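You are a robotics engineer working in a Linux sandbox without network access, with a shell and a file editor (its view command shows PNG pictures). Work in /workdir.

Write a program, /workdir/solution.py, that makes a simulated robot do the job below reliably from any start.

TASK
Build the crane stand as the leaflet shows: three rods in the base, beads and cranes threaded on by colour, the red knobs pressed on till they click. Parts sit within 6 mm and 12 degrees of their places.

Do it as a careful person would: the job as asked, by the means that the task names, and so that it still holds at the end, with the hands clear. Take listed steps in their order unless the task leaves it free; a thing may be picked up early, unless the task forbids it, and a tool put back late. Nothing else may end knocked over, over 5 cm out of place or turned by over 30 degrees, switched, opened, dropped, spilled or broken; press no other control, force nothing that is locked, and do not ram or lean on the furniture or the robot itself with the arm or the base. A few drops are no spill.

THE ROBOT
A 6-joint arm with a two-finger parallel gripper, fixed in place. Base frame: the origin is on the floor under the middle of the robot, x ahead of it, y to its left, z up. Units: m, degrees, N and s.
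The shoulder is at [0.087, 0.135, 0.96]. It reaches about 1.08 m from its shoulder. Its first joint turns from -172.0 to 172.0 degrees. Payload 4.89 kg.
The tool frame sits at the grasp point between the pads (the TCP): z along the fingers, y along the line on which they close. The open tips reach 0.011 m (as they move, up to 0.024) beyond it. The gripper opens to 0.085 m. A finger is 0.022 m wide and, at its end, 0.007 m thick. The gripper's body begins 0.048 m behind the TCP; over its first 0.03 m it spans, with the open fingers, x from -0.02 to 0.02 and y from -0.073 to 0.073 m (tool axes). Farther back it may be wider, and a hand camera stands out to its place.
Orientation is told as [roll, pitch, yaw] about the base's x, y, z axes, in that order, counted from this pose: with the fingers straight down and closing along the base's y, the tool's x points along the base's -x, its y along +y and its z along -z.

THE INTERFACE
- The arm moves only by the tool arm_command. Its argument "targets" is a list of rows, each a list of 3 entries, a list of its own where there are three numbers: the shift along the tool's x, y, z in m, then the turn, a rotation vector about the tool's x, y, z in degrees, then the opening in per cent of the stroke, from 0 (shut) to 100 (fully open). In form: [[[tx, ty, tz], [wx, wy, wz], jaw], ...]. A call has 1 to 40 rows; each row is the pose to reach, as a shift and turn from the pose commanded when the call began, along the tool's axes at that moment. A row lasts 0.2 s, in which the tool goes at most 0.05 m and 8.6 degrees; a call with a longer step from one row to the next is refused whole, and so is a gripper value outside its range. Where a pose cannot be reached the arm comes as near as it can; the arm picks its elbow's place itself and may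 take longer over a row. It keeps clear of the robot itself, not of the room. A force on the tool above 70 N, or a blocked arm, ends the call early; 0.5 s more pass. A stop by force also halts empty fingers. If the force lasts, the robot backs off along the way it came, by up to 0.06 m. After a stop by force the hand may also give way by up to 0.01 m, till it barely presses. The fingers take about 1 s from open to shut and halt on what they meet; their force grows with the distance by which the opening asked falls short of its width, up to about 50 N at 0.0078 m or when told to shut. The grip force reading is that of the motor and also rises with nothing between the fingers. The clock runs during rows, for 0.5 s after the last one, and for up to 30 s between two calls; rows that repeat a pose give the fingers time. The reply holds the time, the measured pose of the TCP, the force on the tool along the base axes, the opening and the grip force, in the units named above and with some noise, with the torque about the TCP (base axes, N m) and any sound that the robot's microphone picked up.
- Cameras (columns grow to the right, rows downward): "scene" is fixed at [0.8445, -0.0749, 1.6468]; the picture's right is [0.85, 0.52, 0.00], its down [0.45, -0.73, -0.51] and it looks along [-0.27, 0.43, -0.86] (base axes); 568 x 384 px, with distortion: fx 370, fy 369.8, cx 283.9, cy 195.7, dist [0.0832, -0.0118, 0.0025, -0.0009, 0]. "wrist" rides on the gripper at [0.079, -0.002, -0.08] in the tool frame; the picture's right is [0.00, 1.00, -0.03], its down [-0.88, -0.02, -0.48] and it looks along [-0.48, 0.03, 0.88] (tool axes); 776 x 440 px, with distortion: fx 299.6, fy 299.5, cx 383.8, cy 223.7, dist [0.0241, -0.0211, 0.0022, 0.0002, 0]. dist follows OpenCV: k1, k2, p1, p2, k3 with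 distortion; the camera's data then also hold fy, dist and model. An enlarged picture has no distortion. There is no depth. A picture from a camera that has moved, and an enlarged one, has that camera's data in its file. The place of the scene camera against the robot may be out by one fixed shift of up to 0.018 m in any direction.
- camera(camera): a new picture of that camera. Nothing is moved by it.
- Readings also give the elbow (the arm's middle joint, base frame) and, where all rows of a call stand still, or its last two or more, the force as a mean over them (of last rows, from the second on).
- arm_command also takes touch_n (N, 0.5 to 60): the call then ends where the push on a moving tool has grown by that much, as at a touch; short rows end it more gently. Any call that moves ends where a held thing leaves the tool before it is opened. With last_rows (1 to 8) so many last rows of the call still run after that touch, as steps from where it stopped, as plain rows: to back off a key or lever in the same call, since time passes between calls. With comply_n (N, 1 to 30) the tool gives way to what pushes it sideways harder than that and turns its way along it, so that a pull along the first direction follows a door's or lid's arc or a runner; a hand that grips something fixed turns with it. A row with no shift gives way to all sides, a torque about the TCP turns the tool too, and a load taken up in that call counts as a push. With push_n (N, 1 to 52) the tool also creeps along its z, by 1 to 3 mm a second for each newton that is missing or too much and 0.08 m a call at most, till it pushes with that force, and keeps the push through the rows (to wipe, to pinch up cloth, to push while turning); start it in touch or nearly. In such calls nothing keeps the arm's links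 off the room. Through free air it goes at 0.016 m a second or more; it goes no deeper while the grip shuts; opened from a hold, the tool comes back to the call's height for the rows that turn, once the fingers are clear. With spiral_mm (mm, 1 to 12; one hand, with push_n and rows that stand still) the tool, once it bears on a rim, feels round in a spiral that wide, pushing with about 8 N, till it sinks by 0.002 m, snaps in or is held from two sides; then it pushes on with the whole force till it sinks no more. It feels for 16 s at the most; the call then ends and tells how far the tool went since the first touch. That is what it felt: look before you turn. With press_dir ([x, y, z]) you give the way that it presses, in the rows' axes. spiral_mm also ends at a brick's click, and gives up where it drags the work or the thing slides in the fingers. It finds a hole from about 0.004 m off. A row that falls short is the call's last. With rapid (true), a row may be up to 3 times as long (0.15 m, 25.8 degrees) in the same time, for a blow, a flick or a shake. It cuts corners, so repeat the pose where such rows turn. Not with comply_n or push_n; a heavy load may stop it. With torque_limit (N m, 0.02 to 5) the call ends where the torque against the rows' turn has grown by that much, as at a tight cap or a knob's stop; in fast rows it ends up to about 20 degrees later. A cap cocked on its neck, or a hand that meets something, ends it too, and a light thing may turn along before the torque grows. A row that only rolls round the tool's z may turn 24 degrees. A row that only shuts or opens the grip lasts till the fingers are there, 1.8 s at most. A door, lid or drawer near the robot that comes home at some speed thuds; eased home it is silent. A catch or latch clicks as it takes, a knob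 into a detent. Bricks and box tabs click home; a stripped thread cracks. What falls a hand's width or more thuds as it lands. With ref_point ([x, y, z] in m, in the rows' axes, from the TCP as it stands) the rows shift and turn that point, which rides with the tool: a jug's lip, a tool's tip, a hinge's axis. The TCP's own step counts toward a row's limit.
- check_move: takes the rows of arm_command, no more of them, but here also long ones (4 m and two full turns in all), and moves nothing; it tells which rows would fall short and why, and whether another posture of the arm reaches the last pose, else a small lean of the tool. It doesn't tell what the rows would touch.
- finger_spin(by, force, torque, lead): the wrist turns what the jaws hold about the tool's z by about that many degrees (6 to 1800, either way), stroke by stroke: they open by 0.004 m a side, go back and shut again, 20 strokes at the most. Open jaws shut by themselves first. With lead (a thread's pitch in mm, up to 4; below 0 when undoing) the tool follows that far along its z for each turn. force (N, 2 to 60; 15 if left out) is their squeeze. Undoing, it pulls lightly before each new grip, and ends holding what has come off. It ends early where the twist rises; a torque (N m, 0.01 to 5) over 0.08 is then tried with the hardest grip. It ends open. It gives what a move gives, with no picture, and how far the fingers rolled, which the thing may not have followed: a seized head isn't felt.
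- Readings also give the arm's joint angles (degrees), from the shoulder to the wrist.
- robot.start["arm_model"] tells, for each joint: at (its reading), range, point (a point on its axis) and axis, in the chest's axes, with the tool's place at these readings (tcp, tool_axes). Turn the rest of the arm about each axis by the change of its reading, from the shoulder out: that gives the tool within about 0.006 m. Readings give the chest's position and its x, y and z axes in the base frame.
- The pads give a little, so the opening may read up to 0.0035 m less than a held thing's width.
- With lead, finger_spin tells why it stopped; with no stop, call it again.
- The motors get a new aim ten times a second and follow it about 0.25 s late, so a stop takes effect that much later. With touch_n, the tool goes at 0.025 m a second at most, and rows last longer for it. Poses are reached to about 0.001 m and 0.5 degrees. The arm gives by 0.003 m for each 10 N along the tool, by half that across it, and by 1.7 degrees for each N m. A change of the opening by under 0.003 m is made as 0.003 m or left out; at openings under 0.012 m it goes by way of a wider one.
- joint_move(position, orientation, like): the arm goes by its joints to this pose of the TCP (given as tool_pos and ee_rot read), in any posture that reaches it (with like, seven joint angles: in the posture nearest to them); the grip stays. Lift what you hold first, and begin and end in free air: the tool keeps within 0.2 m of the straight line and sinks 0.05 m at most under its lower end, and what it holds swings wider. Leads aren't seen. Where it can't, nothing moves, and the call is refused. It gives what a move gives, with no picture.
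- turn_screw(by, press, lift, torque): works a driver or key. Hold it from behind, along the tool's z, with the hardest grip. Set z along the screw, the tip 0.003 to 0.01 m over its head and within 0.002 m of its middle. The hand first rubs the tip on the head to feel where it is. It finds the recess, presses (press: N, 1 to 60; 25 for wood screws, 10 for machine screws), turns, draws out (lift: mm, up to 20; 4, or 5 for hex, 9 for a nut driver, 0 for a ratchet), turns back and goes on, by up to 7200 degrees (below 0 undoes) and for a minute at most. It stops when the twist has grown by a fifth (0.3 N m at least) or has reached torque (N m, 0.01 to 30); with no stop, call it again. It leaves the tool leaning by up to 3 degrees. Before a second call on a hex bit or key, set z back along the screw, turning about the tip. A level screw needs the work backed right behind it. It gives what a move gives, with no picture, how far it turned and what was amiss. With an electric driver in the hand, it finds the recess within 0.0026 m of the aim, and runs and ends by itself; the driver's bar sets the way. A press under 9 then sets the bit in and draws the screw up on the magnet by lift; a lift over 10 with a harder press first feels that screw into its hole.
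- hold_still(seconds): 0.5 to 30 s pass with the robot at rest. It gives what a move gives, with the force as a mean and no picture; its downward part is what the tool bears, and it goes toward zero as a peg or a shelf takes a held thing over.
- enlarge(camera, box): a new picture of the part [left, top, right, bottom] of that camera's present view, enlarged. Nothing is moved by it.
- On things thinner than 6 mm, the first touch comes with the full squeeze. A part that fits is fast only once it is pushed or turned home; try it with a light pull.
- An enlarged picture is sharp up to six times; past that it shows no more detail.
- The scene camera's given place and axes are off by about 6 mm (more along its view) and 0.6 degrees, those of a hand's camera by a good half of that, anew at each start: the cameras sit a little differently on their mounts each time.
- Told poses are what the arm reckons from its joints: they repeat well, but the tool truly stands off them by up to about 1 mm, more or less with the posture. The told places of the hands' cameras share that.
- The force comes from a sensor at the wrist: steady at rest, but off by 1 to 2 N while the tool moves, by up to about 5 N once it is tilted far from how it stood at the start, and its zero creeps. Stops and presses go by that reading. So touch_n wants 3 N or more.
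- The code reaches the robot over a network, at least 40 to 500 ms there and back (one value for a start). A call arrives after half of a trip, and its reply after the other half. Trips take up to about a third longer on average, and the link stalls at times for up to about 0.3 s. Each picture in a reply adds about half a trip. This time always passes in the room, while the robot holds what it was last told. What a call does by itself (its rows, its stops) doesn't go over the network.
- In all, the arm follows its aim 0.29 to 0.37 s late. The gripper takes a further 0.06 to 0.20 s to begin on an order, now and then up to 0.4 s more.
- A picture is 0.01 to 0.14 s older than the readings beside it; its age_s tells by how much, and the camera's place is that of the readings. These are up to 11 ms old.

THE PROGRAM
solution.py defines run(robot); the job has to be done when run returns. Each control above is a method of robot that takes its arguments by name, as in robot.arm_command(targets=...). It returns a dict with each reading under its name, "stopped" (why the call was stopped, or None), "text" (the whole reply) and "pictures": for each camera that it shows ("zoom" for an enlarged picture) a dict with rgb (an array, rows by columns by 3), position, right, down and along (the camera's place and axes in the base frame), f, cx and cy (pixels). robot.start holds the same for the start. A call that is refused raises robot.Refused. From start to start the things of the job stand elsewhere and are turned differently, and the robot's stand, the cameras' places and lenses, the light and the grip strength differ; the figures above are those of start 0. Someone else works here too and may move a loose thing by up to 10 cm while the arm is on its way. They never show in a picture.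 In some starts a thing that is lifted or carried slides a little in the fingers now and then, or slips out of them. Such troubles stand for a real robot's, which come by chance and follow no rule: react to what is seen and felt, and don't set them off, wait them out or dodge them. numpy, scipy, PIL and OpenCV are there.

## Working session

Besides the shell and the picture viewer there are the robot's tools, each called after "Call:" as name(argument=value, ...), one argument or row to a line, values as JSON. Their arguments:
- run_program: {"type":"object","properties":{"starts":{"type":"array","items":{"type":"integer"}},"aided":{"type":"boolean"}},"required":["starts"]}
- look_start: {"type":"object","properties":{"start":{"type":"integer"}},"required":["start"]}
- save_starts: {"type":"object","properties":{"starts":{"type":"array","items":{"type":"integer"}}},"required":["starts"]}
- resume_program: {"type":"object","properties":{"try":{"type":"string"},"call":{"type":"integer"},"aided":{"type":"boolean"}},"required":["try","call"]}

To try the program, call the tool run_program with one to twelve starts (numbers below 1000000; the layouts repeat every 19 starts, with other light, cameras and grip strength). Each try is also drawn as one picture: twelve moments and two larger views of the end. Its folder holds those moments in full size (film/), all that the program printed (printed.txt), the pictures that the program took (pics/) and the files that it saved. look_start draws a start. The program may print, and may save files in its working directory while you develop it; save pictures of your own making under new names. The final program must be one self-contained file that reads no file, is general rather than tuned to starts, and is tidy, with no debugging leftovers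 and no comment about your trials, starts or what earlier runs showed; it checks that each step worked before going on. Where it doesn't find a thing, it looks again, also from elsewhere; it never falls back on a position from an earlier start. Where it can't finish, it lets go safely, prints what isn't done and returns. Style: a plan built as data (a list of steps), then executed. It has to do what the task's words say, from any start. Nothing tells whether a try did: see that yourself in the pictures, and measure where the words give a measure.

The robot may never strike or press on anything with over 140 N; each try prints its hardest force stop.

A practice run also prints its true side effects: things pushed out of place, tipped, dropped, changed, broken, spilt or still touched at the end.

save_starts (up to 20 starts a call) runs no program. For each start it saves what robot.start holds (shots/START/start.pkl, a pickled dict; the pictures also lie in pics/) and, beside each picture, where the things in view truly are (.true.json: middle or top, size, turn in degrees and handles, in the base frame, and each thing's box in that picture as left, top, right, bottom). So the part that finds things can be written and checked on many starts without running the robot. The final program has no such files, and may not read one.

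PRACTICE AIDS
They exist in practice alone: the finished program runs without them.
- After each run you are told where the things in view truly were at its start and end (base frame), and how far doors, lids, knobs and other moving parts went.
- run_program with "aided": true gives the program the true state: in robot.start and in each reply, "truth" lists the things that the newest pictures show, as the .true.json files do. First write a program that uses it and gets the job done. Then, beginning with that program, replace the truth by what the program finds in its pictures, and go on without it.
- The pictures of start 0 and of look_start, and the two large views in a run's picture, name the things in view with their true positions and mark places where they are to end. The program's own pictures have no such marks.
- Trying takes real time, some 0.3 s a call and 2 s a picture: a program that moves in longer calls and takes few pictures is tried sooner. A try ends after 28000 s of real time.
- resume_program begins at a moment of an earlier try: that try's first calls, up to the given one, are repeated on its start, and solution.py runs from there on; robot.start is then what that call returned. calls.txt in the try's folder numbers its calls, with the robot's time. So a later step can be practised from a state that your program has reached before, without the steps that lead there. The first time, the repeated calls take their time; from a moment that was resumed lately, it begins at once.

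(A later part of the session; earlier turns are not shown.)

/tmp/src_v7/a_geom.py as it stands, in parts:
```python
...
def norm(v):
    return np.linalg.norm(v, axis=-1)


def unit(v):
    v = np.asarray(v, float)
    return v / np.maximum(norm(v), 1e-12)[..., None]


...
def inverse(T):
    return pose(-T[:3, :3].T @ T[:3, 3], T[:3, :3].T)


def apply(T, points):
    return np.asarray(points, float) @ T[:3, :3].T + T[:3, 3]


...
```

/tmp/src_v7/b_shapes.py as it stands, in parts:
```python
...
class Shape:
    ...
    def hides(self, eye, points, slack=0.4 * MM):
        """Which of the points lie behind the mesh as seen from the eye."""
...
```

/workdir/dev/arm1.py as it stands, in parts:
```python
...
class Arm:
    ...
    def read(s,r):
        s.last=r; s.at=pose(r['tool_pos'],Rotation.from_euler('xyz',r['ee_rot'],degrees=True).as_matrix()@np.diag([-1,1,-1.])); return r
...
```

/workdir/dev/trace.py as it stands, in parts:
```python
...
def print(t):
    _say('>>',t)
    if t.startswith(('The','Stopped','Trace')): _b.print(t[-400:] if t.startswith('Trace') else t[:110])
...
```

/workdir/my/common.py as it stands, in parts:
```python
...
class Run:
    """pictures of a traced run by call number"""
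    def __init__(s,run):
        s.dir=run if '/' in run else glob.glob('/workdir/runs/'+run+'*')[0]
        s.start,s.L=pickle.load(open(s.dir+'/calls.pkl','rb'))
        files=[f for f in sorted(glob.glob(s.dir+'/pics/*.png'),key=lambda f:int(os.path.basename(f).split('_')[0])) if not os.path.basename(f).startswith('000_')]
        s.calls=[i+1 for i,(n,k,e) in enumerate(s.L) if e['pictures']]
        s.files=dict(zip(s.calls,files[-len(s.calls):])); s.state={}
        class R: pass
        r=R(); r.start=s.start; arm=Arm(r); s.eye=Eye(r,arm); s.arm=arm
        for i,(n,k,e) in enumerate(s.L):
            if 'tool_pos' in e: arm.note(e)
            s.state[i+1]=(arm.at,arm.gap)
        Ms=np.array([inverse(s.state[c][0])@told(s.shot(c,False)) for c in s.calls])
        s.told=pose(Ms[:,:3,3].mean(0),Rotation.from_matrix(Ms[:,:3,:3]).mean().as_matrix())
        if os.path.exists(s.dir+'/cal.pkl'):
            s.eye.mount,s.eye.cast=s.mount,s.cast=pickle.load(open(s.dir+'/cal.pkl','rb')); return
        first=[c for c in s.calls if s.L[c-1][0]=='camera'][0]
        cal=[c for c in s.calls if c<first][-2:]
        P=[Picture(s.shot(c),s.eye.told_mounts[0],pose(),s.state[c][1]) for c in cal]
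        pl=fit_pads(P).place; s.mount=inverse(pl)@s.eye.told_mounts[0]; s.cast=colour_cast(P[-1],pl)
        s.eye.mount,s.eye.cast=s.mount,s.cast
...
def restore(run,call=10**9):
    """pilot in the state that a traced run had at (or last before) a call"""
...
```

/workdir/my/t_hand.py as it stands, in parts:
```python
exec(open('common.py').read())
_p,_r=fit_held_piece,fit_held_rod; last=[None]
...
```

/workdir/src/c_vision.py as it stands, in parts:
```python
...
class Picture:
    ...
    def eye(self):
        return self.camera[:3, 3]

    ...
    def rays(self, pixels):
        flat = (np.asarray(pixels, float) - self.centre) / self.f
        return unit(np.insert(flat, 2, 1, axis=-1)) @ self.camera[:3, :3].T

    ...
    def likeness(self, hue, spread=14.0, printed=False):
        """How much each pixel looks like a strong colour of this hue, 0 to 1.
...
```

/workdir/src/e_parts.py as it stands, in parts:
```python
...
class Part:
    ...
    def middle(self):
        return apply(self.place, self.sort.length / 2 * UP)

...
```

Call:
run_program(
  starts=[0,1,3,5,8,12],
  aided=true,
)

```text
start 0: the program ran to its end; ended at 167 s after 73 calls; force stops 0; side effects: none; picture: runs/031_start0/film.png
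truly, at the start (base frame, m): slate crane base middle [0.603, 0.394, 0.754], turned -49.0 degrees; brass rod middle [0.834, 0.298, 0.822], turned -14.0 degrees; white paper bead middle [0.732, 0.181, 0.761], turned -123.0 degrees; small red crane middle [0.491, 0.753, 0.764], turned -126.0 degrees; white paper bead middle [0.725, 0.106, 0.761], turned 120.0 degrees; small purple crane middle [0.431, 0.646, 0.772], turned 47.0 degrees; brass rod middle [0.88, 0.265, 0.822], turned 66.0 degrees; white paper bead middle [0.799, 0.14, 0.761], turned -20.0 degrees; small yellow crane middle [0.362, 0.571, 0.772], turned 47.0 degrees; white paper bead middle [0.785, 0.221, 0.761], turned 8.0 degrees; small orange crane middle [0.292, 0.496, 0.772], turned 47.0 degrees; brass rod middle [0.93, 0.249, 0.822], turned 76.0 degrees; white paper bead middle [0.815, 0.105, 0.761], turned -147.0 degrees; small blue crane middle [0.274, 0.652, 0.772], turned 47.0 degrees; white paper bead middle [0.898, 0.152, 0.761], turned -79.0 degrees; small green crane middle [0.204, 0.577, 0.772], turned 47.0 degrees
truly, at the end (base frame, m): slate crane base middle [0.603, 0.394, 0.754], turned -49.0 degrees; brass rod middle [0.834, 0.298, 0.822], turned -14.0 degrees; white paper bead middle [0.732, 0.181, 0.761], turned -123.0 degrees; small red crane middle [0.491, 0.753, 0.764], turned -126.0 degrees; white paper bead middle [0.725, 0.106, 0.761], turned 120.0 degrees; small purple crane middle [0.431, 0.646, 0.772], turned 47.0 degrees; brass rod middle [0.88, 0.265, 0.822], turned 66.0 degrees; white paper bead middle [0.799, 0.14, 0.761], turned -20.0 degrees; small yellow crane middle [0.362, 0.571, 0.772], turned 47.0 degrees; white paper bead middle [0.785, 0.221, 0.761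], turned 8.0 degrees; small orange crane middle [0.292, 0.496, 0.772], turned 47.0 degrees; brass rod middle [0.93, 0.249, 0.822], turned 76.0 degrees; white paper bead middle [0.815, 0.105, 0.761], turned -147.0 degrees; small blue crane middle [0.274, 0.652, 0.772], turned 47.0 degrees; white paper bead middle [0.898, 0.152, 0.761], turned -79.0 degrees; small green crane middle [0.204, 0.577, 0.772], turned 47.0 degrees

start 1: the program ran to its end; ended at 171 s after 73 calls; force stops 0; side effects: crane knob0 on the floor; picture: runs/031_start1/film.png
truly, at the start (base frame, m): slate crane base middle [0.569, 0.378, 0.748], turned 129.0 degrees; brass rod middle [0.796, 0.257, 0.814], turned -78.0 degrees; white paper bead middle [0.693, 0.158, 0.754], turned -28.0 degrees; small red crane middle [0.411, 0.729, 0.766], turned 39.0 degrees; white paper bead middle [0.732, 0.095, 0.754], turned 114.0 degrees; small blue crane middle [0.333, 0.667, 0.766], turned 39.0 degrees; brass rod middle [0.811, 0.234, 0.814], turned 96.0 degrees; white paper bead middle [0.746, -0.002, 0.754], turned -127.0 degrees; small yellow crane middle [0.407, 0.575, 0.766], turned 39.0 degrees; white paper bead middle [0.764, 0.188, 0.754], turned 160.0 degrees; small orange crane middle [0.329, 0.512, 0.766], turned 39.0 degrees; brass rod middle [0.875, 0.177, 0.814], turned -148.0 degrees; white paper bead middle [0.626, 0.066, 0.754], turned 83.0 degrees; small green crane middle [0.255, 0.604, 0.766], turned 39.0 degrees; white paper bead middle [0.795, 0.081, 0.754], turned 90.0 degrees; small purple crane middle [0.485, 0.637, 0.766], turned 39.0 degrees
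truly, at the end (base frame, m): slate crane base middle [0.569, 0.378, 0.748], turned 129.0 degrees; brass rod middle [0.796, 0.257, 0.814], turned -78.0 degrees; white paper bead middle [0.693, 0.158, 0.754], turned -28.0 degrees; small red crane middle [0.411, 0.729, 0.766], turned 39.0 degrees; white paper bead middle [0.732, 0.095, 0.754], turned 114.0 degrees; small blue crane middle [0.333, 0.667, 0.766], turned 39.0 degrees; brass rod middle [0.811, 0.234, 0.814], turned 96.0 degrees; white paper bead middle [0.746, -0.002, 0.754], turned -127.0 degrees; small yellow crane middle [0.407, 0.575, 0.766], turned 39.0 degrees; white paper bead middle [0.764, 0.188, 0.754], turned 160.0 degrees; small orange crane middle [0.329, 0.512, 0.766], turned 39.0 degrees; brass rod middle [0.875, 0.177, 0.814], turned -148.0 degrees; white paper bead middle [0.626, 0.066, 0.754], turned 83.0 degrees; small green crane middle [0.255, 0.604, 0.766], turned 39.0 degrees; white paper bead middle [0.795, 0.081, 0.754], turned 90.0 degrees; small purple crane middle [0.485, 0.637, 0.766], turned 39.0 degrees

start 3: the program ran to its end; ended at 175 s after 73 calls; force stops 0; side effects: crane knob2 on the floor; picture: runs/031_start3/film.png
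truly, at the start (base frame, m): slate crane base middle [0.595, 0.5, 0.748], turned -41.0 degrees; brass rod middle [0.852, 0.355, 0.813], turned 28.0 degrees; white paper bead middle [0.732, 0.285, 0.755], turned -152.0 degrees; small red crane middle [0.395, 0.801, 0.766], turned 35.0 degrees; white paper bead middle [0.76, 0.35, 0.747], turned -159.0 degrees; small blue crane middle [0.315, 0.745, 0.766], turned 35.0 degrees; brass rod middle [0.887, 0.307, 0.813], turned -81.0 degrees; white paper bead middle [0.807, 0.251, 0.755], turned 11.0 degrees; small yellow crane middle [0.382, 0.651, 0.766], turned 35.0 degrees; white paper bead middle [0.722, 0.222, 0.755], turned 116.0 degrees; small purple crane middle [0.461, 0.707, 0.766], turned 35.0 degrees; brass rod middle [0.961, 0.288, 0.813], turned 165.0 degrees; white paper bead middle [0.89, 0.154, 0.755], turned -33.0 degrees; small orange crane middle [0.261, 0.634, 0.766], turned 121.0 degrees; white paper bead middle [0.841, 0.237, 0.755], turned -22.0 degrees; small green crane middle [0.2, 0.677, 0.766], turned -61.0 degrees
truly, at the end (base frame, m): slate crane base middle [0.595, 0.5, 0.748], turned -41.0 degrees; brass rod middle [0.852, 0.355, 0.813], turned 28.0 degrees; white paper bead middle [0.732, 0.285, 0.755], turned -152.0 degrees; small red crane middle [0.395, 0.801, 0.766], turned 35.0 degrees; white paper bead middle [0.76, 0.35, 0.747], turned -159.0 degrees; small blue crane middle [0.315, 0.745, 0.766], turned 35.0 degrees; brass rod middle [0.887, 0.307, 0.813], turned -81.0 degrees; white paper bead middle [0.807, 0.251, 0.755], turned 11.0 degrees; small yellow crane middle [0.382, 0.651, 0.766], turned 35.0 degrees; white paper bead middle [0.722, 0.222, 0.755], turned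 116.0 degrees; small purple crane middle [0.461, 0.707, 0.766], turned 35.0 degrees; brass rod middle [0.961, 0.288, 0.813], turned 165.0 degrees; white paper bead middle [0.89, 0.154, 0.755], turned -33.0 degrees; small orange crane middle [0.261, 0.634, 0.766], turned 121.0 degrees; white paper bead middle [0.841, 0.237, 0.755], turned -22.0 degrees; small green crane middle [0.2, 0.677, 0.766], turned -61.0 degrees

start 5: the program ran to its end; ended at 161 s after 73 calls; force stops 0; side effects: none; picture: runs/031_start5/film.png
truly, at the start (base frame, m): slate crane base middle [0.54, 0.425, 0.745], turned -74.0 degrees; brass rod middle [0.769, 0.387, 0.811], turned -21.0 degrees; white paper bead middle [0.786, 0.315, 0.752], turned 82.0 degrees; small red crane middle [0.336, 0.779, 0.763], turned 45.0 degrees; white paper bead middle [0.718, 0.373, 0.752], turned -53.0 degrees; small green crane middle [0.134, 0.653, 0.763], turned 48.0 degrees; brass rod middle [0.818, 0.36, 0.811], turned 59.0 degrees; white paper bead middle [0.744, 0.222, 0.752], turned -66.0 degrees; small yellow crane middle [0.349, 0.625, 0.763], turned 45.0 degrees; white paper bead middle [0.792, 0.144, 0.752], turned -161.0 degrees; small orange crane middle [0.278, 0.554, 0.763], turned 45.0 degrees; brass rod middle [0.86, 0.357, 0.811], turned -95.0 degrees; white paper bead middle [0.695, 0.266, 0.752], turned -84.0 degrees; small purple crane middle [0.42, 0.696, 0.763], turned 45.0 degrees; white paper bead middle [0.89, 0.295, 0.752], turned -140.0 degrees; small blue crane middle [0.265, 0.708, 0.763], turned 45.0 degrees
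truly, at the end (base frame, m): slate crane base middle [0.54, 0.425, 0.745], turned -74.0 degrees; brass rod middle [0.769, 0.387, 0.811], turned -21.0 degrees; white paper bead middle [0.786, 0.315, 0.752], turned 82.0 degrees; small red crane middle [0.336, 0.779, 0.763], turned 45.0 degrees; white paper bead middle [0.718, 0.373, 0.752], turned -53.0 degrees; small green crane middle [0.134, 0.653, 0.763], turned 48.0 degrees; brass rod middle [0.818, 0.36, 0.811], turned 59.0 degrees; white paper bead middle [0.744, 0.222, 0.752], turned -66.0 degrees; small yellow crane middle [0.349, 0.625, 0.763], turned 45.0 degrees; white paper bead middle [0.792, 0.144, 0.752], turned -161.0 degrees; small orange crane middle [0.278, 0.554, 0.763], turned 45.0 degrees; brass rod middle [0.86, 0.357, 0.811], turned -95.0 degrees; white paper bead middle [0.695, 0.266, 0.752], turned -84.0 degrees; small purple crane middle [0.42, 0.696, 0.763], turned 45.0 degrees; white paper bead middle [0.89, 0.295, 0.752], turned -140.0 degrees; small blue crane middle [0.265, 0.708, 0.763], turned 45.0 degrees

start 8: the program ran to its end; ended at 162 s after 73 calls; force stops 0; side effects: none; picture: runs/031_start8/film.png
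truly, at the start (base frame, m): slate crane base middle [0.583, 0.466, 0.757], turned -39.0 degrees; brass rod middle [0.823, 0.335, 0.821], turned -83.0 degrees; white paper bead middle [0.746, 0.243, 0.764], turned -69.0 degrees; small red crane middle [0.391, 0.788, 0.774], turned 49.0 degrees; white paper bead middle [0.714, 0.209, 0.764], turned -103.0 degrees; small green crane middle [0.181, 0.67, 0.767], turned 120.0 degrees; brass rod middle [0.852, 0.302, 0.821], turned -34.0 degrees; white paper bead middle [0.82, 0.165, 0.764], turned -75.0 degrees; small yellow crane middle [0.414, 0.642, 0.774], turned 49.0 degrees; white paper bead middle [0.785, 0.299, 0.764], turned -171.0 degrees; small blue crane middle [0.329, 0.715, 0.774], turned 49.0 degrees; brass rod middle [0.905, 0.292, 0.821], turned -27.0 degrees; white paper bead middle [0.871, 0.158, 0.764], turned 27.0 degrees; small orange crane middle [0.352, 0.569, 0.774], turned 49.0 degrees; white paper bead middle [0.851, 0.228, 0.764], turned 48.0 degrees; small purple crane middle [0.477, 0.715, 0.774], turned 49.0 degrees
truly, at the end (base frame, m): slate crane base middle [0.583, 0.466, 0.757], turned -39.0 degrees; brass rod middle [0.823, 0.335, 0.821], turned -83.0 degrees; white paper bead middle [0.746, 0.243, 0.764], turned -69.0 degrees; small red crane middle [0.391, 0.788, 0.774], turned 49.0 degrees; white paper bead middle [0.714, 0.209, 0.764], turned -103.0 degrees; small green crane middle [0.181, 0.67, 0.767], turned 120.0 degrees; brass rod middle [0.852, 0.302, 0.821], turned -34.0 degrees; white paper bead middle [0.82, 0.165, 0.764], turned -75.0 degrees; small yellow crane middle [0.414, 0.642, 0.774], turned 49.0 degrees; white paper bead middle [0.785, 0.299, 0.764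], turned -171.0 degrees; small blue crane middle [0.329, 0.715, 0.774], turned 49.0 degrees; brass rod middle [0.905, 0.292, 0.821], turned -27.0 degrees; white paper bead middle [0.871, 0.158, 0.764], turned 27.0 degrees; small orange crane middle [0.352, 0.569, 0.774], turned 49.0 degrees; white paper bead middle [0.851, 0.228, 0.764], turned 48.0 degrees; small purple crane middle [0.477, 0.715, 0.774], turned 49.0 degrees

start 12: the program ran to its end; ended at 193 s after 73 calls; force stops 0; side effects: none; picture: runs/031_start12/film.png
truly, at the start (base frame, m): slate crane base middle [0.595, 0.427, 0.761], turned -85.0 degrees; brass rod middle [0.869, 0.307, 0.829], turned -115.0 degrees; white paper bead middle [0.678, 0.212, 0.768], turned 37.0 degrees; small red crane middle [0.466, 0.849, 0.771], turned -93.0 degrees; white paper bead middle [0.822, 0.264, 0.768], turned 157.0 degrees; small blue crane middle [0.324, 0.694, 0.779], turned 45.0 degrees; brass rod middle [0.895, 0.276, 0.829], turned 109.0 degrees; white paper bead middle [0.752, 0.178, 0.768], turned 155.0 degrees; small yellow crane middle [0.408, 0.609, 0.779], turned 45.0 degrees; white paper bead middle [0.784, 0.207, 0.768], turned -130.0 degrees; small orange crane middle [0.336, 0.537, 0.779], turned 45.0 degrees; brass rod middle [0.924, 0.215, 0.829], turned 178.0 degrees; white paper bead middle [0.786, 0.11, 0.768], turned 136.0 degrees; small purple crane middle [0.48, 0.681, 0.779], turned 45.0 degrees; white paper bead middle [0.711, 0.11, 0.768], turned -21.0 degrees; small green crane middle [0.167, 0.675, 0.771], turned -153.0 degrees
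truly, at the end (base frame, m): slate crane base middle [0.595, 0.427, 0.761], turned -85.0 degrees; brass rod middle [0.869, 0.307, 0.829], turned -115.0 degrees; white paper bead middle [0.678, 0.212, 0.768], turned 37.0 degrees; small red crane middle [0.466, 0.849, 0.771], turned -93.0 degrees; white paper bead middle [0.822, 0.264, 0.768], turned 157.0 degrees; small blue crane middle [0.324, 0.694, 0.779], turned 45.0 degrees; brass rod middle [0.895, 0.276, 0.829], turned 109.0 degrees; white paper bead middle [0.752, 0.178, 0.768], turned 155.0 degrees; small yellow crane middle [0.408, 0.609, 0.779], turned 45.0 degrees; white paper bead middle [0.784, 0.207, 0.768], turned -130.0 degrees; small orange crane middle [0.336, 0.537, 0.779], turned 45.0 degrees; brass rod middle [0.924, 0.215, 0.829], turned 178.0 degrees; white paper bead middle [0.786, 0.11, 0.768], turned 136.0 degrees; small purple crane middle [0.48, 0.681, 0.779], turned 45.0 degrees; white paper bead middle [0.711, 0.11, 0.768], turned -21.0 degrees; small green crane middle [0.167, 0.675, 0.771], turned -153.0 degrees
```

```bash
cd /workdir && grep -h 'ROLL\|Error' runs/031_*/trace.txt | sed 's/.*ROLL//' | sort | tr '\n' '|'
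```

```text
 0.014 gone| 0.014 gone| 0.014 gone| 0.014 gone| 0.014 gone| 0.014 gone| 0.014 gone| 0.014 gone| 0.014 gone| 0.014 gone| 0.014 gone| 0.014 gone| 0.11 gone| 0.11 gone| 0.11 gone| 0.11 gone| 0.11 gone| 0.11 gone|
```

```bash
cd /workdir/my && export OMP_NUM_THREADS=1 && cat > t_roll2.py <<'E'
from common import *
out=[]
for d in sorted(glob.glob('/workdir/runs/'+sys.argv[1]+'_*')):
    R=Run(d); B=restore(os.path.basename(d)).bench; old=[p.middle[:2] for p in B.loose if p.sort.kind=='knob']
    red=[p.middle for p in B.loose if p.sort.name=='red crane'][0]
    for i,(n,k,e) in enumerate(R.L):
        if n=='arm_command' and len(k['targets'])==7 and k['targets'][0][2]!=k['targets'][-1][2]:
            a,b=R.state[i][0][:3,3],R.state[i+1][0][:3,3]; at=a+.45*(b-a); dr=unit((b-a)[:2])
            c=next(c for c in R.calls if c>i); P=R(c)[0]
            m=(P.likeness(1.0)>.5).astype(np.uint8); _,_,st,ce=cv2.connectedComponentsWithStats(m)
            pts=[P.eye+P.rays(u)*(B.table+.012-P.eye[2])/P.rays(u)[2] for u,s in zip(ce[1:],st[1:]) if s[4]>25]
            pts=[p[:2] for p in pts if norm(p-red)>.09 and not B.sheet.hides(apply(inverse(B.leaflet),P.eye),apply(inverse(B.leaflet),p[None]))[0]]
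            new=[p for p in pts if all(norm(p-o)>.02 for o in old)]; old+=new
            out.append('h%03.0f '%(round((at[2]-B.table-.027)*100)*10)+(' '.join('%.0f/%.0f'%(norm(p-at[:2])*1000,(p-at[:2])@dr*1000) for p in new) or 'gone'+d[-2:]))
print(' | '.join(sorted(out)))
E
python - <<'E'
s=open('common.py').read()
s=s.replace("for c in s.calls])\n        s.told","for c in s.calls if s.L[c-1][1].get('camera')!='scene'])\n        s.told"); open('common.py','w').write(s)
E
python t_roll2.py 031
```

```text
h020 20/2 | h020 21/-20 | h020 24/-24 | h020 35/-4 44/38 | h020 38/22 | h020 4/-3 | h020 45/40 | h020 48/-34 | h020 61/-61 | h020 9/8 | h020 gonet3 | h020 gonet5 | h120 12/-11 | h120 200/194 | h120 47/-47 172/170 | h120 55/-19 | h120 gonet1 | h120 gonet3
```

```bash
cd /workdir && wc -l src/*.py && cat build.sh && cat src/j_job.py
```

```text
   121 src/a_geom.py
   166 src/b_shapes.py
   275 src/c_vision.py
   150 src/d_survey.py
   313 src/e_parts.py
   193 src/f_arm.py
   221 src/g_bench.py
   349 src/h_plan.py
   263 src/i_scout.py
   335 src/j_job.py
  2386 total
#!/bin/bash
# build.sh [final]
cd /workdir
cat src/*.py > solution.py
[ "$1" = final ] || cat dev/trace.py >> solution.py
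python -m pyflakes solution.py 2>/dev/null | grep -v "redefinition of unused '_'"; python -c "import ast;ast.parse(open('/workdir/solution.py').read())"; wc -l solution.py
# ---------------------------------------------------------------- the job

TOUCH_N, LEAST_PRESS_N, MOST_PRESS_N = 5.0, 12.0, 62.0
STRAIGHT, STRAIGHT_ENOUGH = 5.0, 9.0
ATTEMPTS = 16
POST_NAMES = ("left", "middle", "right")
# Where a part is tried, one look after the other (mm, along and across the pads).
FEELERS = [(0, 0)] * 3 + [(2.5, 0), (-2.5, 0), (0, 2.5), (0, -2.5), (4.5, 0), (-4.5, 0)]


@dataclass(frozen=True)
class Step:
    action: str
    part: str
    post: int = None

    def __str__(self):
        where = "" if self.post is None else f" ({POST_NAMES[self.post]})"
        return f"{self.action} the {self.part}{where}"


def make_plan(colours):
    """The leaflet's steps: rods, beads, lower cranes, beads, upper cranes, knobs."""
    def layer(parts):
        return [Step("put", part, post) for post, part in enumerate(parts)]

    cranes, straighten = [f"{colour} crane" for colour in colours], Step("straighten", "cranes")
    knobs = [Step(action, "knob", post) for post in range(3) for action in ("put", "press")]
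    return [*layer(["rod"] * 3), *layer(["bead"] * 3), *layer(cranes[:3]), *layer(["bead"] * 3),
            straighten, *layer(cranes[3:]), *knobs, straighten]


class Builder:
    """Carries out the steps of the plan."""

    def __init__(self, pilot):
        self.pilot, self.bench, self.arm = pilot, pilot.bench, pilot.arm
        self.scout, self.planner = Scout(pilot), Planner(pilot)
        self.load = None
        self.attempt = self.clicks_before = 0
        self.doubts = []

    def do(self, step):
        action = {"put": self.put, "press": self.press, "straighten": self.straighten}[step.action]
        for self.attempt in range(ATTEMPTS):
            try:
                return action(step)
            except Setback as setback:
                print(f"{step}: {setback}")
        raise CannotFinish(f"gave up on: {step}")

    def put(self, step):
        sort, post = self.bench.sorts[step.part], step.post
        try:
            if self.load is None:
                grasp = self.approach(sort, post)
                self.take(grasp)
                if grasp.aside is not None:
                    self.set_down(grasp.aside)
                    raise Setback("it had to be set down for a better grip")
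            views = self.insert(post).views[:1]
            self.let_go(self.bench.entry(post)[2])
        except Slipped:
            self.load, views = None, []
            if norm((self.arm.at[:3, 3] - self.bench.entry(post))[:2]) > 0.04:
                self.scout.search_for([sort], self.arm.at[:3, 3], 7)
                raise
        self.confirm(sort, post, views)

    def choose(self, sort, post):
        """The handiest part of this sort and, if it stands upright, a grasp for it.
        A part that has strayed comes first."""
        scout = self.scout
        if not any(part.sure for part in scout.known(sort)):
            scout.search_for([sort], self.arm.at[:3, 3], 18)
        if not scout.known(sort):
            raise CannotFinish(f"no {sort.name} is to be seen")
        ranks = {part: (not part.sure, not self.bench.has_strayed(part)) for part in scout.known(sort)}
        grasps = {part: self.planner.grasp(part, post) if part.upright else None
                  for part in ranks if ranks[part] == min(ranks.values())}
        return min(grasps.items(), key=lambda option: option[1].cost if option[1] else np.inf)

    def approach(self, sort, post):
        """Goes to a part, measures it from close by and settles on a grasp."""
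        part, grasp = self.choose(sort, post)
        self.scout.sight_cranes_near(part)
        for _ in range(2):
            self.measure(part, grasp)
            planned, grasp = grasp, self.planner.grasp(part, post)
            if grasp is None or self.planner.keeps_failing(part):
                self.shove(part)
            if grasp is None:
                raise Setback("the hand cannot get at it")
            if (not (planned and part.upright)
                    or norm(turn_vector(planned.entry[:3, :3].T @ grasp.entry[:3, :3])) < 35):
                break
        return grasp

    def measure(self, part, grasp):
        bench, pilot, scout, sort = self.bench, self.pilot, self.scout, part.sort
        self.arm.set_gap(grasp.opening if grasp else WIDE_OPEN)
        views = grasp and pilot.viewpoints(grasp.entry, grasp.opening, focus(part))
        if views:
            pictures = scout.pictures_from(views, focus(part), CLOSE_FIELD[sort.kind])
        else:
            size = max(0.125, 1.4 * sort.length)
            views = pilot.lookouts(part.middle, size + 0.1, (0, 25, -25)[self.attempt % 3],
                                   low=bench.cranes_near(part, 0.065))
            if sort.kind == "rod":
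                views.append(pilot.lookout(part.middle, size + 0.1, 0, 42))
            pictures = scout.pictures_from(views, part.middle, size)
        fit = measure_part(part, pictures, bench.screens(), bench.props()) if len(pictures) > 1 else None
        if fit:
            part.place = fit.place
        elif not part.sure or not scout.was_lost(part):
            self.lose_sight_of(part, "it is not where it was seen")
        if sort.kind == "knob":
            scout.sight_bore(part, pictures)

    def shove(self, part):
        """Pushes a part that cannot be taken where it lies, if there is room for that."""
        arm, shove = self.arm, self.planner.shove(part)
        if shove is None:
            return
        self.planner.tried.append(shove.hand)
        arm.set_gap(0)
        self.pilot.go(shove.entry)
        is_rod = part.sort.kind == "rod"
        if (arm.follow(straight(arm.aim, shove.start, 3 * MM), touch_n=TOUCH_N)
                or is_rod and self.feel(-12 * MM * UP, MM)):
            arm.fly([shifted(arm.aim, MM * UP)])
        start = arm.aim
        if (start - shove.start)[2, 3] < 3 * MM:
            to_foot = part.place[:3, 3] - apply(start, finger_reach(0) * UP)
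            for way in heading(bearing(part.place[:3, 2]) + np.array([90, 0])) if is_rod else ():
                self.feel(np.clip(to_foot @ way, -7 * MM, 7 * MM) * way, 1.5 * MM)
            self.feel((shove.end - shove.start)[:3, 3], 2.5 * MM)
            arm.follow(straight(arm.aim, shifted(start, MM * UP), 6 * MM))
        arm.fly(straight(arm.aim, shove.entry, 8 * MM))
        self.lose_sight_of(part, "it had to be pushed into the open")

    def feel(self, way, step):
        """Moves slowly by this much at the most; True at a touch."""
        arm = self.arm
        return arm.follow(straight(arm.aim, shifted(arm.aim, way), step), touch_n=TOUCH_N)

    def lose_sight_of(self, part, why):
        self.bench.loose.remove(part)
        self.scout.lost.append(part)
        self.scout.search_for([part.sort], part.middle, 3)
        raise Setback(why)

    def take(self, grasp):
        arm, part, sort, grip = self.arm, grasp.part, grasp.part.sort, grasp.grip
        self.planner.tried.append(grip.hand)
        arm.set_gap(grasp.opening)
        self.pilot.go(grasp.entry)
        nearly = shifted(grip.hand, 4 * MM * unit((grasp.entry - grip.hand)[:3, 3]))
        if arm.follow(straight(arm.aim, nearly, 4 * MM) + straight(nearly, grip.hand, 1.4 * MM),
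                      touch_n=TOUCH_N):
            if norm((arm.at - grip.hand)[:3, 3]) > max(grip.slack, 2.5 * MM):
                arm.fly(straight(arm.aim, grasp.entry, 0.01))
                raise Setback("the fingers met something")
            arm.fly([shifted(arm.aim, 0.5 * MM * UP)])
        squeeze = self.bench.mm(GRIPS[sort.kind][2])
        if not any(arm.close_on(size - squeeze) for size in [sort.length] * bool(grip.skew) + [sort.width]):
            arm.set_gap(grasp.opening)
            arm.fly(straight(arm.aim, grasp.entry, 0.01))
            self.lose_sight_of(part, "the fingers missed it")
        self.planner.tried.clear()
        self.bench.loose.remove(part)
        self.load = Part(sort, grip.held(arm.at))
        freed = shifted(arm.aim, (18 if part.upright else 4) * MM * UP)
        lifted = shifted(grasp.entry, LIFT * UP)
        arm.fly(straight(arm.aim, freed, 5 * MM) + straight(freed, grasp.entry, 0.01)
                + straight(grasp.entry, lifted, 0.01))
        self.check_grip()

    def stance(self, post):
        stance = self.planner.stance(self.load, post)
        if stance is None:
            self.set_down()
            raise Setback("it cannot be brought there in this grip")
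        return stance

    def insert(self, post):
        """Brings the held part down into its hole or onto its rod."""
        for feeler in FEELERS:
            self.find_post(post)
            self.scout.sight_load(self.load)
            stance, self.clicks_before = self.stance(post), self.arm.clicks
            if self.lower(stance, post, feeler):
                return stance
        self.set_down()
        raise Setback("it would not go on")

    def find_post(self, post):
        """Measures where the held part goes in: from close by, else from farther off."""
        scout, kind = self.scout, self.load.sort.kind
        for swerve in (None, None, 0, 25, -25):
            target = self.bench.entry(post) - (0 if kind == "rod" else 0.012) * UP
            views = (self.stance(post).views if swerve is None
                     else self.pilot.lookouts(target, 0.25 + self.load.sort.length, swerve))
            pictures = scout.pictures_from(views, target, 0.11 if kind == "knob" else 0.06, self.load)
            self.check_grip()
            if len(pictures) > 1 and scout.sight_post(post, pictures):
                return
            scout.find_base_again(self.load)
        raise CannotFinish(f"the {POST_NAMES[post]} {'hole' if kind == 'rod' else 'rod'} is not to be seen")

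    def check_grip(self):
        if not self.arm.holds():
            raise Slipped("it is no longer in the fingers")

    def lower(self, stance, post, feeler):
        """Whether the part went down as far as it should."""
        arm, bench, sort = self.arm, self.bench, self.load.sort
        entry, seat = bench.entry(post), bench.seat(sort, post)
        depth, hover = (entry - seat)[2] - stance.drop, HOVER * (2 if sort.kind == "rod" else 1)
        last = depth + (1.5 if sort.kind in ("rod", "knob") else -0.5) * MM
        across = stance.hand[:3, 1]
        aside = np.dot(feeler, [np.cross(across, UP), across]) * MM

        def hand_at(sunk):
            return shifted(stance.hand, entry + aside + sunk * (unit(seat - entry) if sunk > 0 else -UP))

        self.pilot.go(hand_at(-hover), self.load)
        marks = [-hover, -4 * MM, 4 * MM, max(last - 4 * MM, 5 * MM), last]
        arm.follow([hand for a, b, step in zip(marks, marks[1:], (4, 1.5, 5, 1.5))
                    for hand in straight(hand_at(a), hand_at(b), step * MM)], touch_n=TOUCH_N)
        self.check_grip()
        sunk = entry[2] - (arm.at @ self.load.place)[2, 3]
        if sunk > min(depth - 3.5 * MM, 12 * MM):
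            return True
        if sort.kind == "rod" and abs(sunk) > 1.5 * MM:
            self.scout.note_touch(self.load, sunk)
        arm.fly(straight(arm.aim, hand_at(min(sunk, 0) - hover), 6 * MM))
        return False

    def let_go(self, height):
        """Opens the fingers and lifts them to above the part and above a height."""
        arm, load = self.arm, self.load
        height = max(height, apply(arm.at @ load.place, load.sort.skin)[:, 2].max())
        self.load = None
        arm.set_gap(max(load.sort.width, arm.gap) + 8 * MM)
        rise = height + HOVER + 6 * MM - apply(arm.aim, finger_reach(load.sort.width) * UP)[2]
        arm.fly(arm.kinematics.glide(arm.aim, shifted(arm.aim, rise * UP), 0.012))

    def set_down(self, hand=None):
        """Puts the held part on a clearing or, if there is none, on what lies below it."""
        arm, load = self.arm, self.load
        hand = self.planner.setdown(load, arm.aim) if hand is None else hand
        if hand is not None:
            self.pilot.go(shifted(hand, 0.025 * UP), load)
        fall = Part(load.sort, arm.aim @ load.place).lowest - self.bench.table + 4 * MM
        self.feel(-fall * UP, 2 * MM)
        self.bench.loose.append(Part(load.sort, arm.at @ load.place))
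        self.let_go(self.bench.table)

    def confirm(self, sort, post, views):
        """Checks that the part sits in its place: from close by, else from the front."""
        bench, scout = self.bench, self.scout
        part = Part(sort, pose(bench.seat(sort, post), bench.base[:3, :3]))
        if (scout.sees_in_place(part, scout.pictures_from(views, focus(part), CLOSE_FIELD[sort.kind]))
                or any(scout.sees_in_place(part, scout.view_posts([post], sides, elevation)[0])
                       for sides, elevation in (((-20, 20), 45), ((40, -40), 30)))):
            bench.stacks[post].append(part)
            return
        scout.search_for([sort], part.middle, 5)
        raise Setback("it is not seen in its place")

    def press(self, step):
        """Pushes the knob down with the shut fingertips until it has clicked."""
        arm, hand = self.arm, self.planner.press(self.bench.stacks[step.post][-1])
        if hand is None:
            raise CannotFinish("the hand cannot get at the knob")
        arm.set_gap(0)
        self.pilot.go(shifted(hand, HOVER * UP))
        arm.follow(straight(arm.aim, shifted(hand, 3 * MM * UP), 4 * MM))
        unloaded, push = arm.force[2], 0.0
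        while (push < (LEAST_PRESS_N if arm.clicks > self.clicks_before else MOST_PRESS_N)
               and (hand - arm.at)[2, 3] < 9 * MM):
            goal = shifted(arm.aim, (hand - arm.at)[:3, 3] * (0.8, 0.8, 0) - 2.5 * MM * UP)
            if arm.follow(straight(arm.aim, goal, 1.3 * MM) + [goal] * 2):
                break
            push = abs(arm.force[2] - unloaded)
        arm.follow(straight(arm.aim, hand, 3 * MM))
        arm.fly(straight(arm.aim, shifted(hand, 0.03 * UP), 8 * MM))
        if arm.clicks > self.clicks_before:
            return
        if push < LEAST_PRESS_N:
            self.scout.find_base_again()
        if push < MOST_PRESS_N or self.attempt == 0:
            raise Setback("no click was heard")
        self.doubts.append(f"no click was heard from the {POST_NAMES[step.post]} knob")

    def straighten(self, step):
        """Pushes round every crane that has turned on its rod, until all are seen straight."""
        pushed = []
        for _ in range(8):
            turns = self.scout.sight_cranes(elevation=(40, 50, 30)[self.attempt % 3])
            crane, angle = max(turns.items(), key=lambda item: abs(item[1]))
            if abs(angle) < (STRAIGHT if self.attempt < 2 else STRAIGHT_ENOUGH):
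                return
            farther = 3 * np.sign(angle) * min(pushed.count((crane, angle > 0)), 3)
            pushed.append((crane, angle > 0))
            poses = self.planner.stroke(crane, angle + farther)
            if poses is None:
                raise Setback(f"the hand cannot get at the {crane.sort.name}")
            self.arm.set_gap(0)
            self.pilot.go(poses[0])
            if self.arm.follow(poses, touch_n=TOUCH_N):
                self.arm.back_off()
        raise Setback(f"the {step.part} are still askew")


def run(robot):
    arm = Arm(robot)
    eye = Eye(robot, arm)
    builder, to_do = None, ["everything"]
    try:
        bench, overview = survey(arm, eye, robot.start["pictures"]["scene"])
        builder = Builder(Pilot(arm, eye, bench))
        to_do = make_plan(builder.scout.read_colours())
        builder.scout.take_stock(overview)
        while to_do:
            builder.do(to_do[0])
            to_do.pop(0)
        print(", but ".join(["The crane stand is built"] + builder.doubts) + ".")
    except (CannotFinish, Setback, robot.Refused) as trouble:
        print(f"Stopped: {trouble}. Not done: {'; '.join(map(str, to_do))}.")
        with suppress(Setback, robot.Refused):
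            if builder and builder.load:
                builder.set_down()
            arm.back_off()
```

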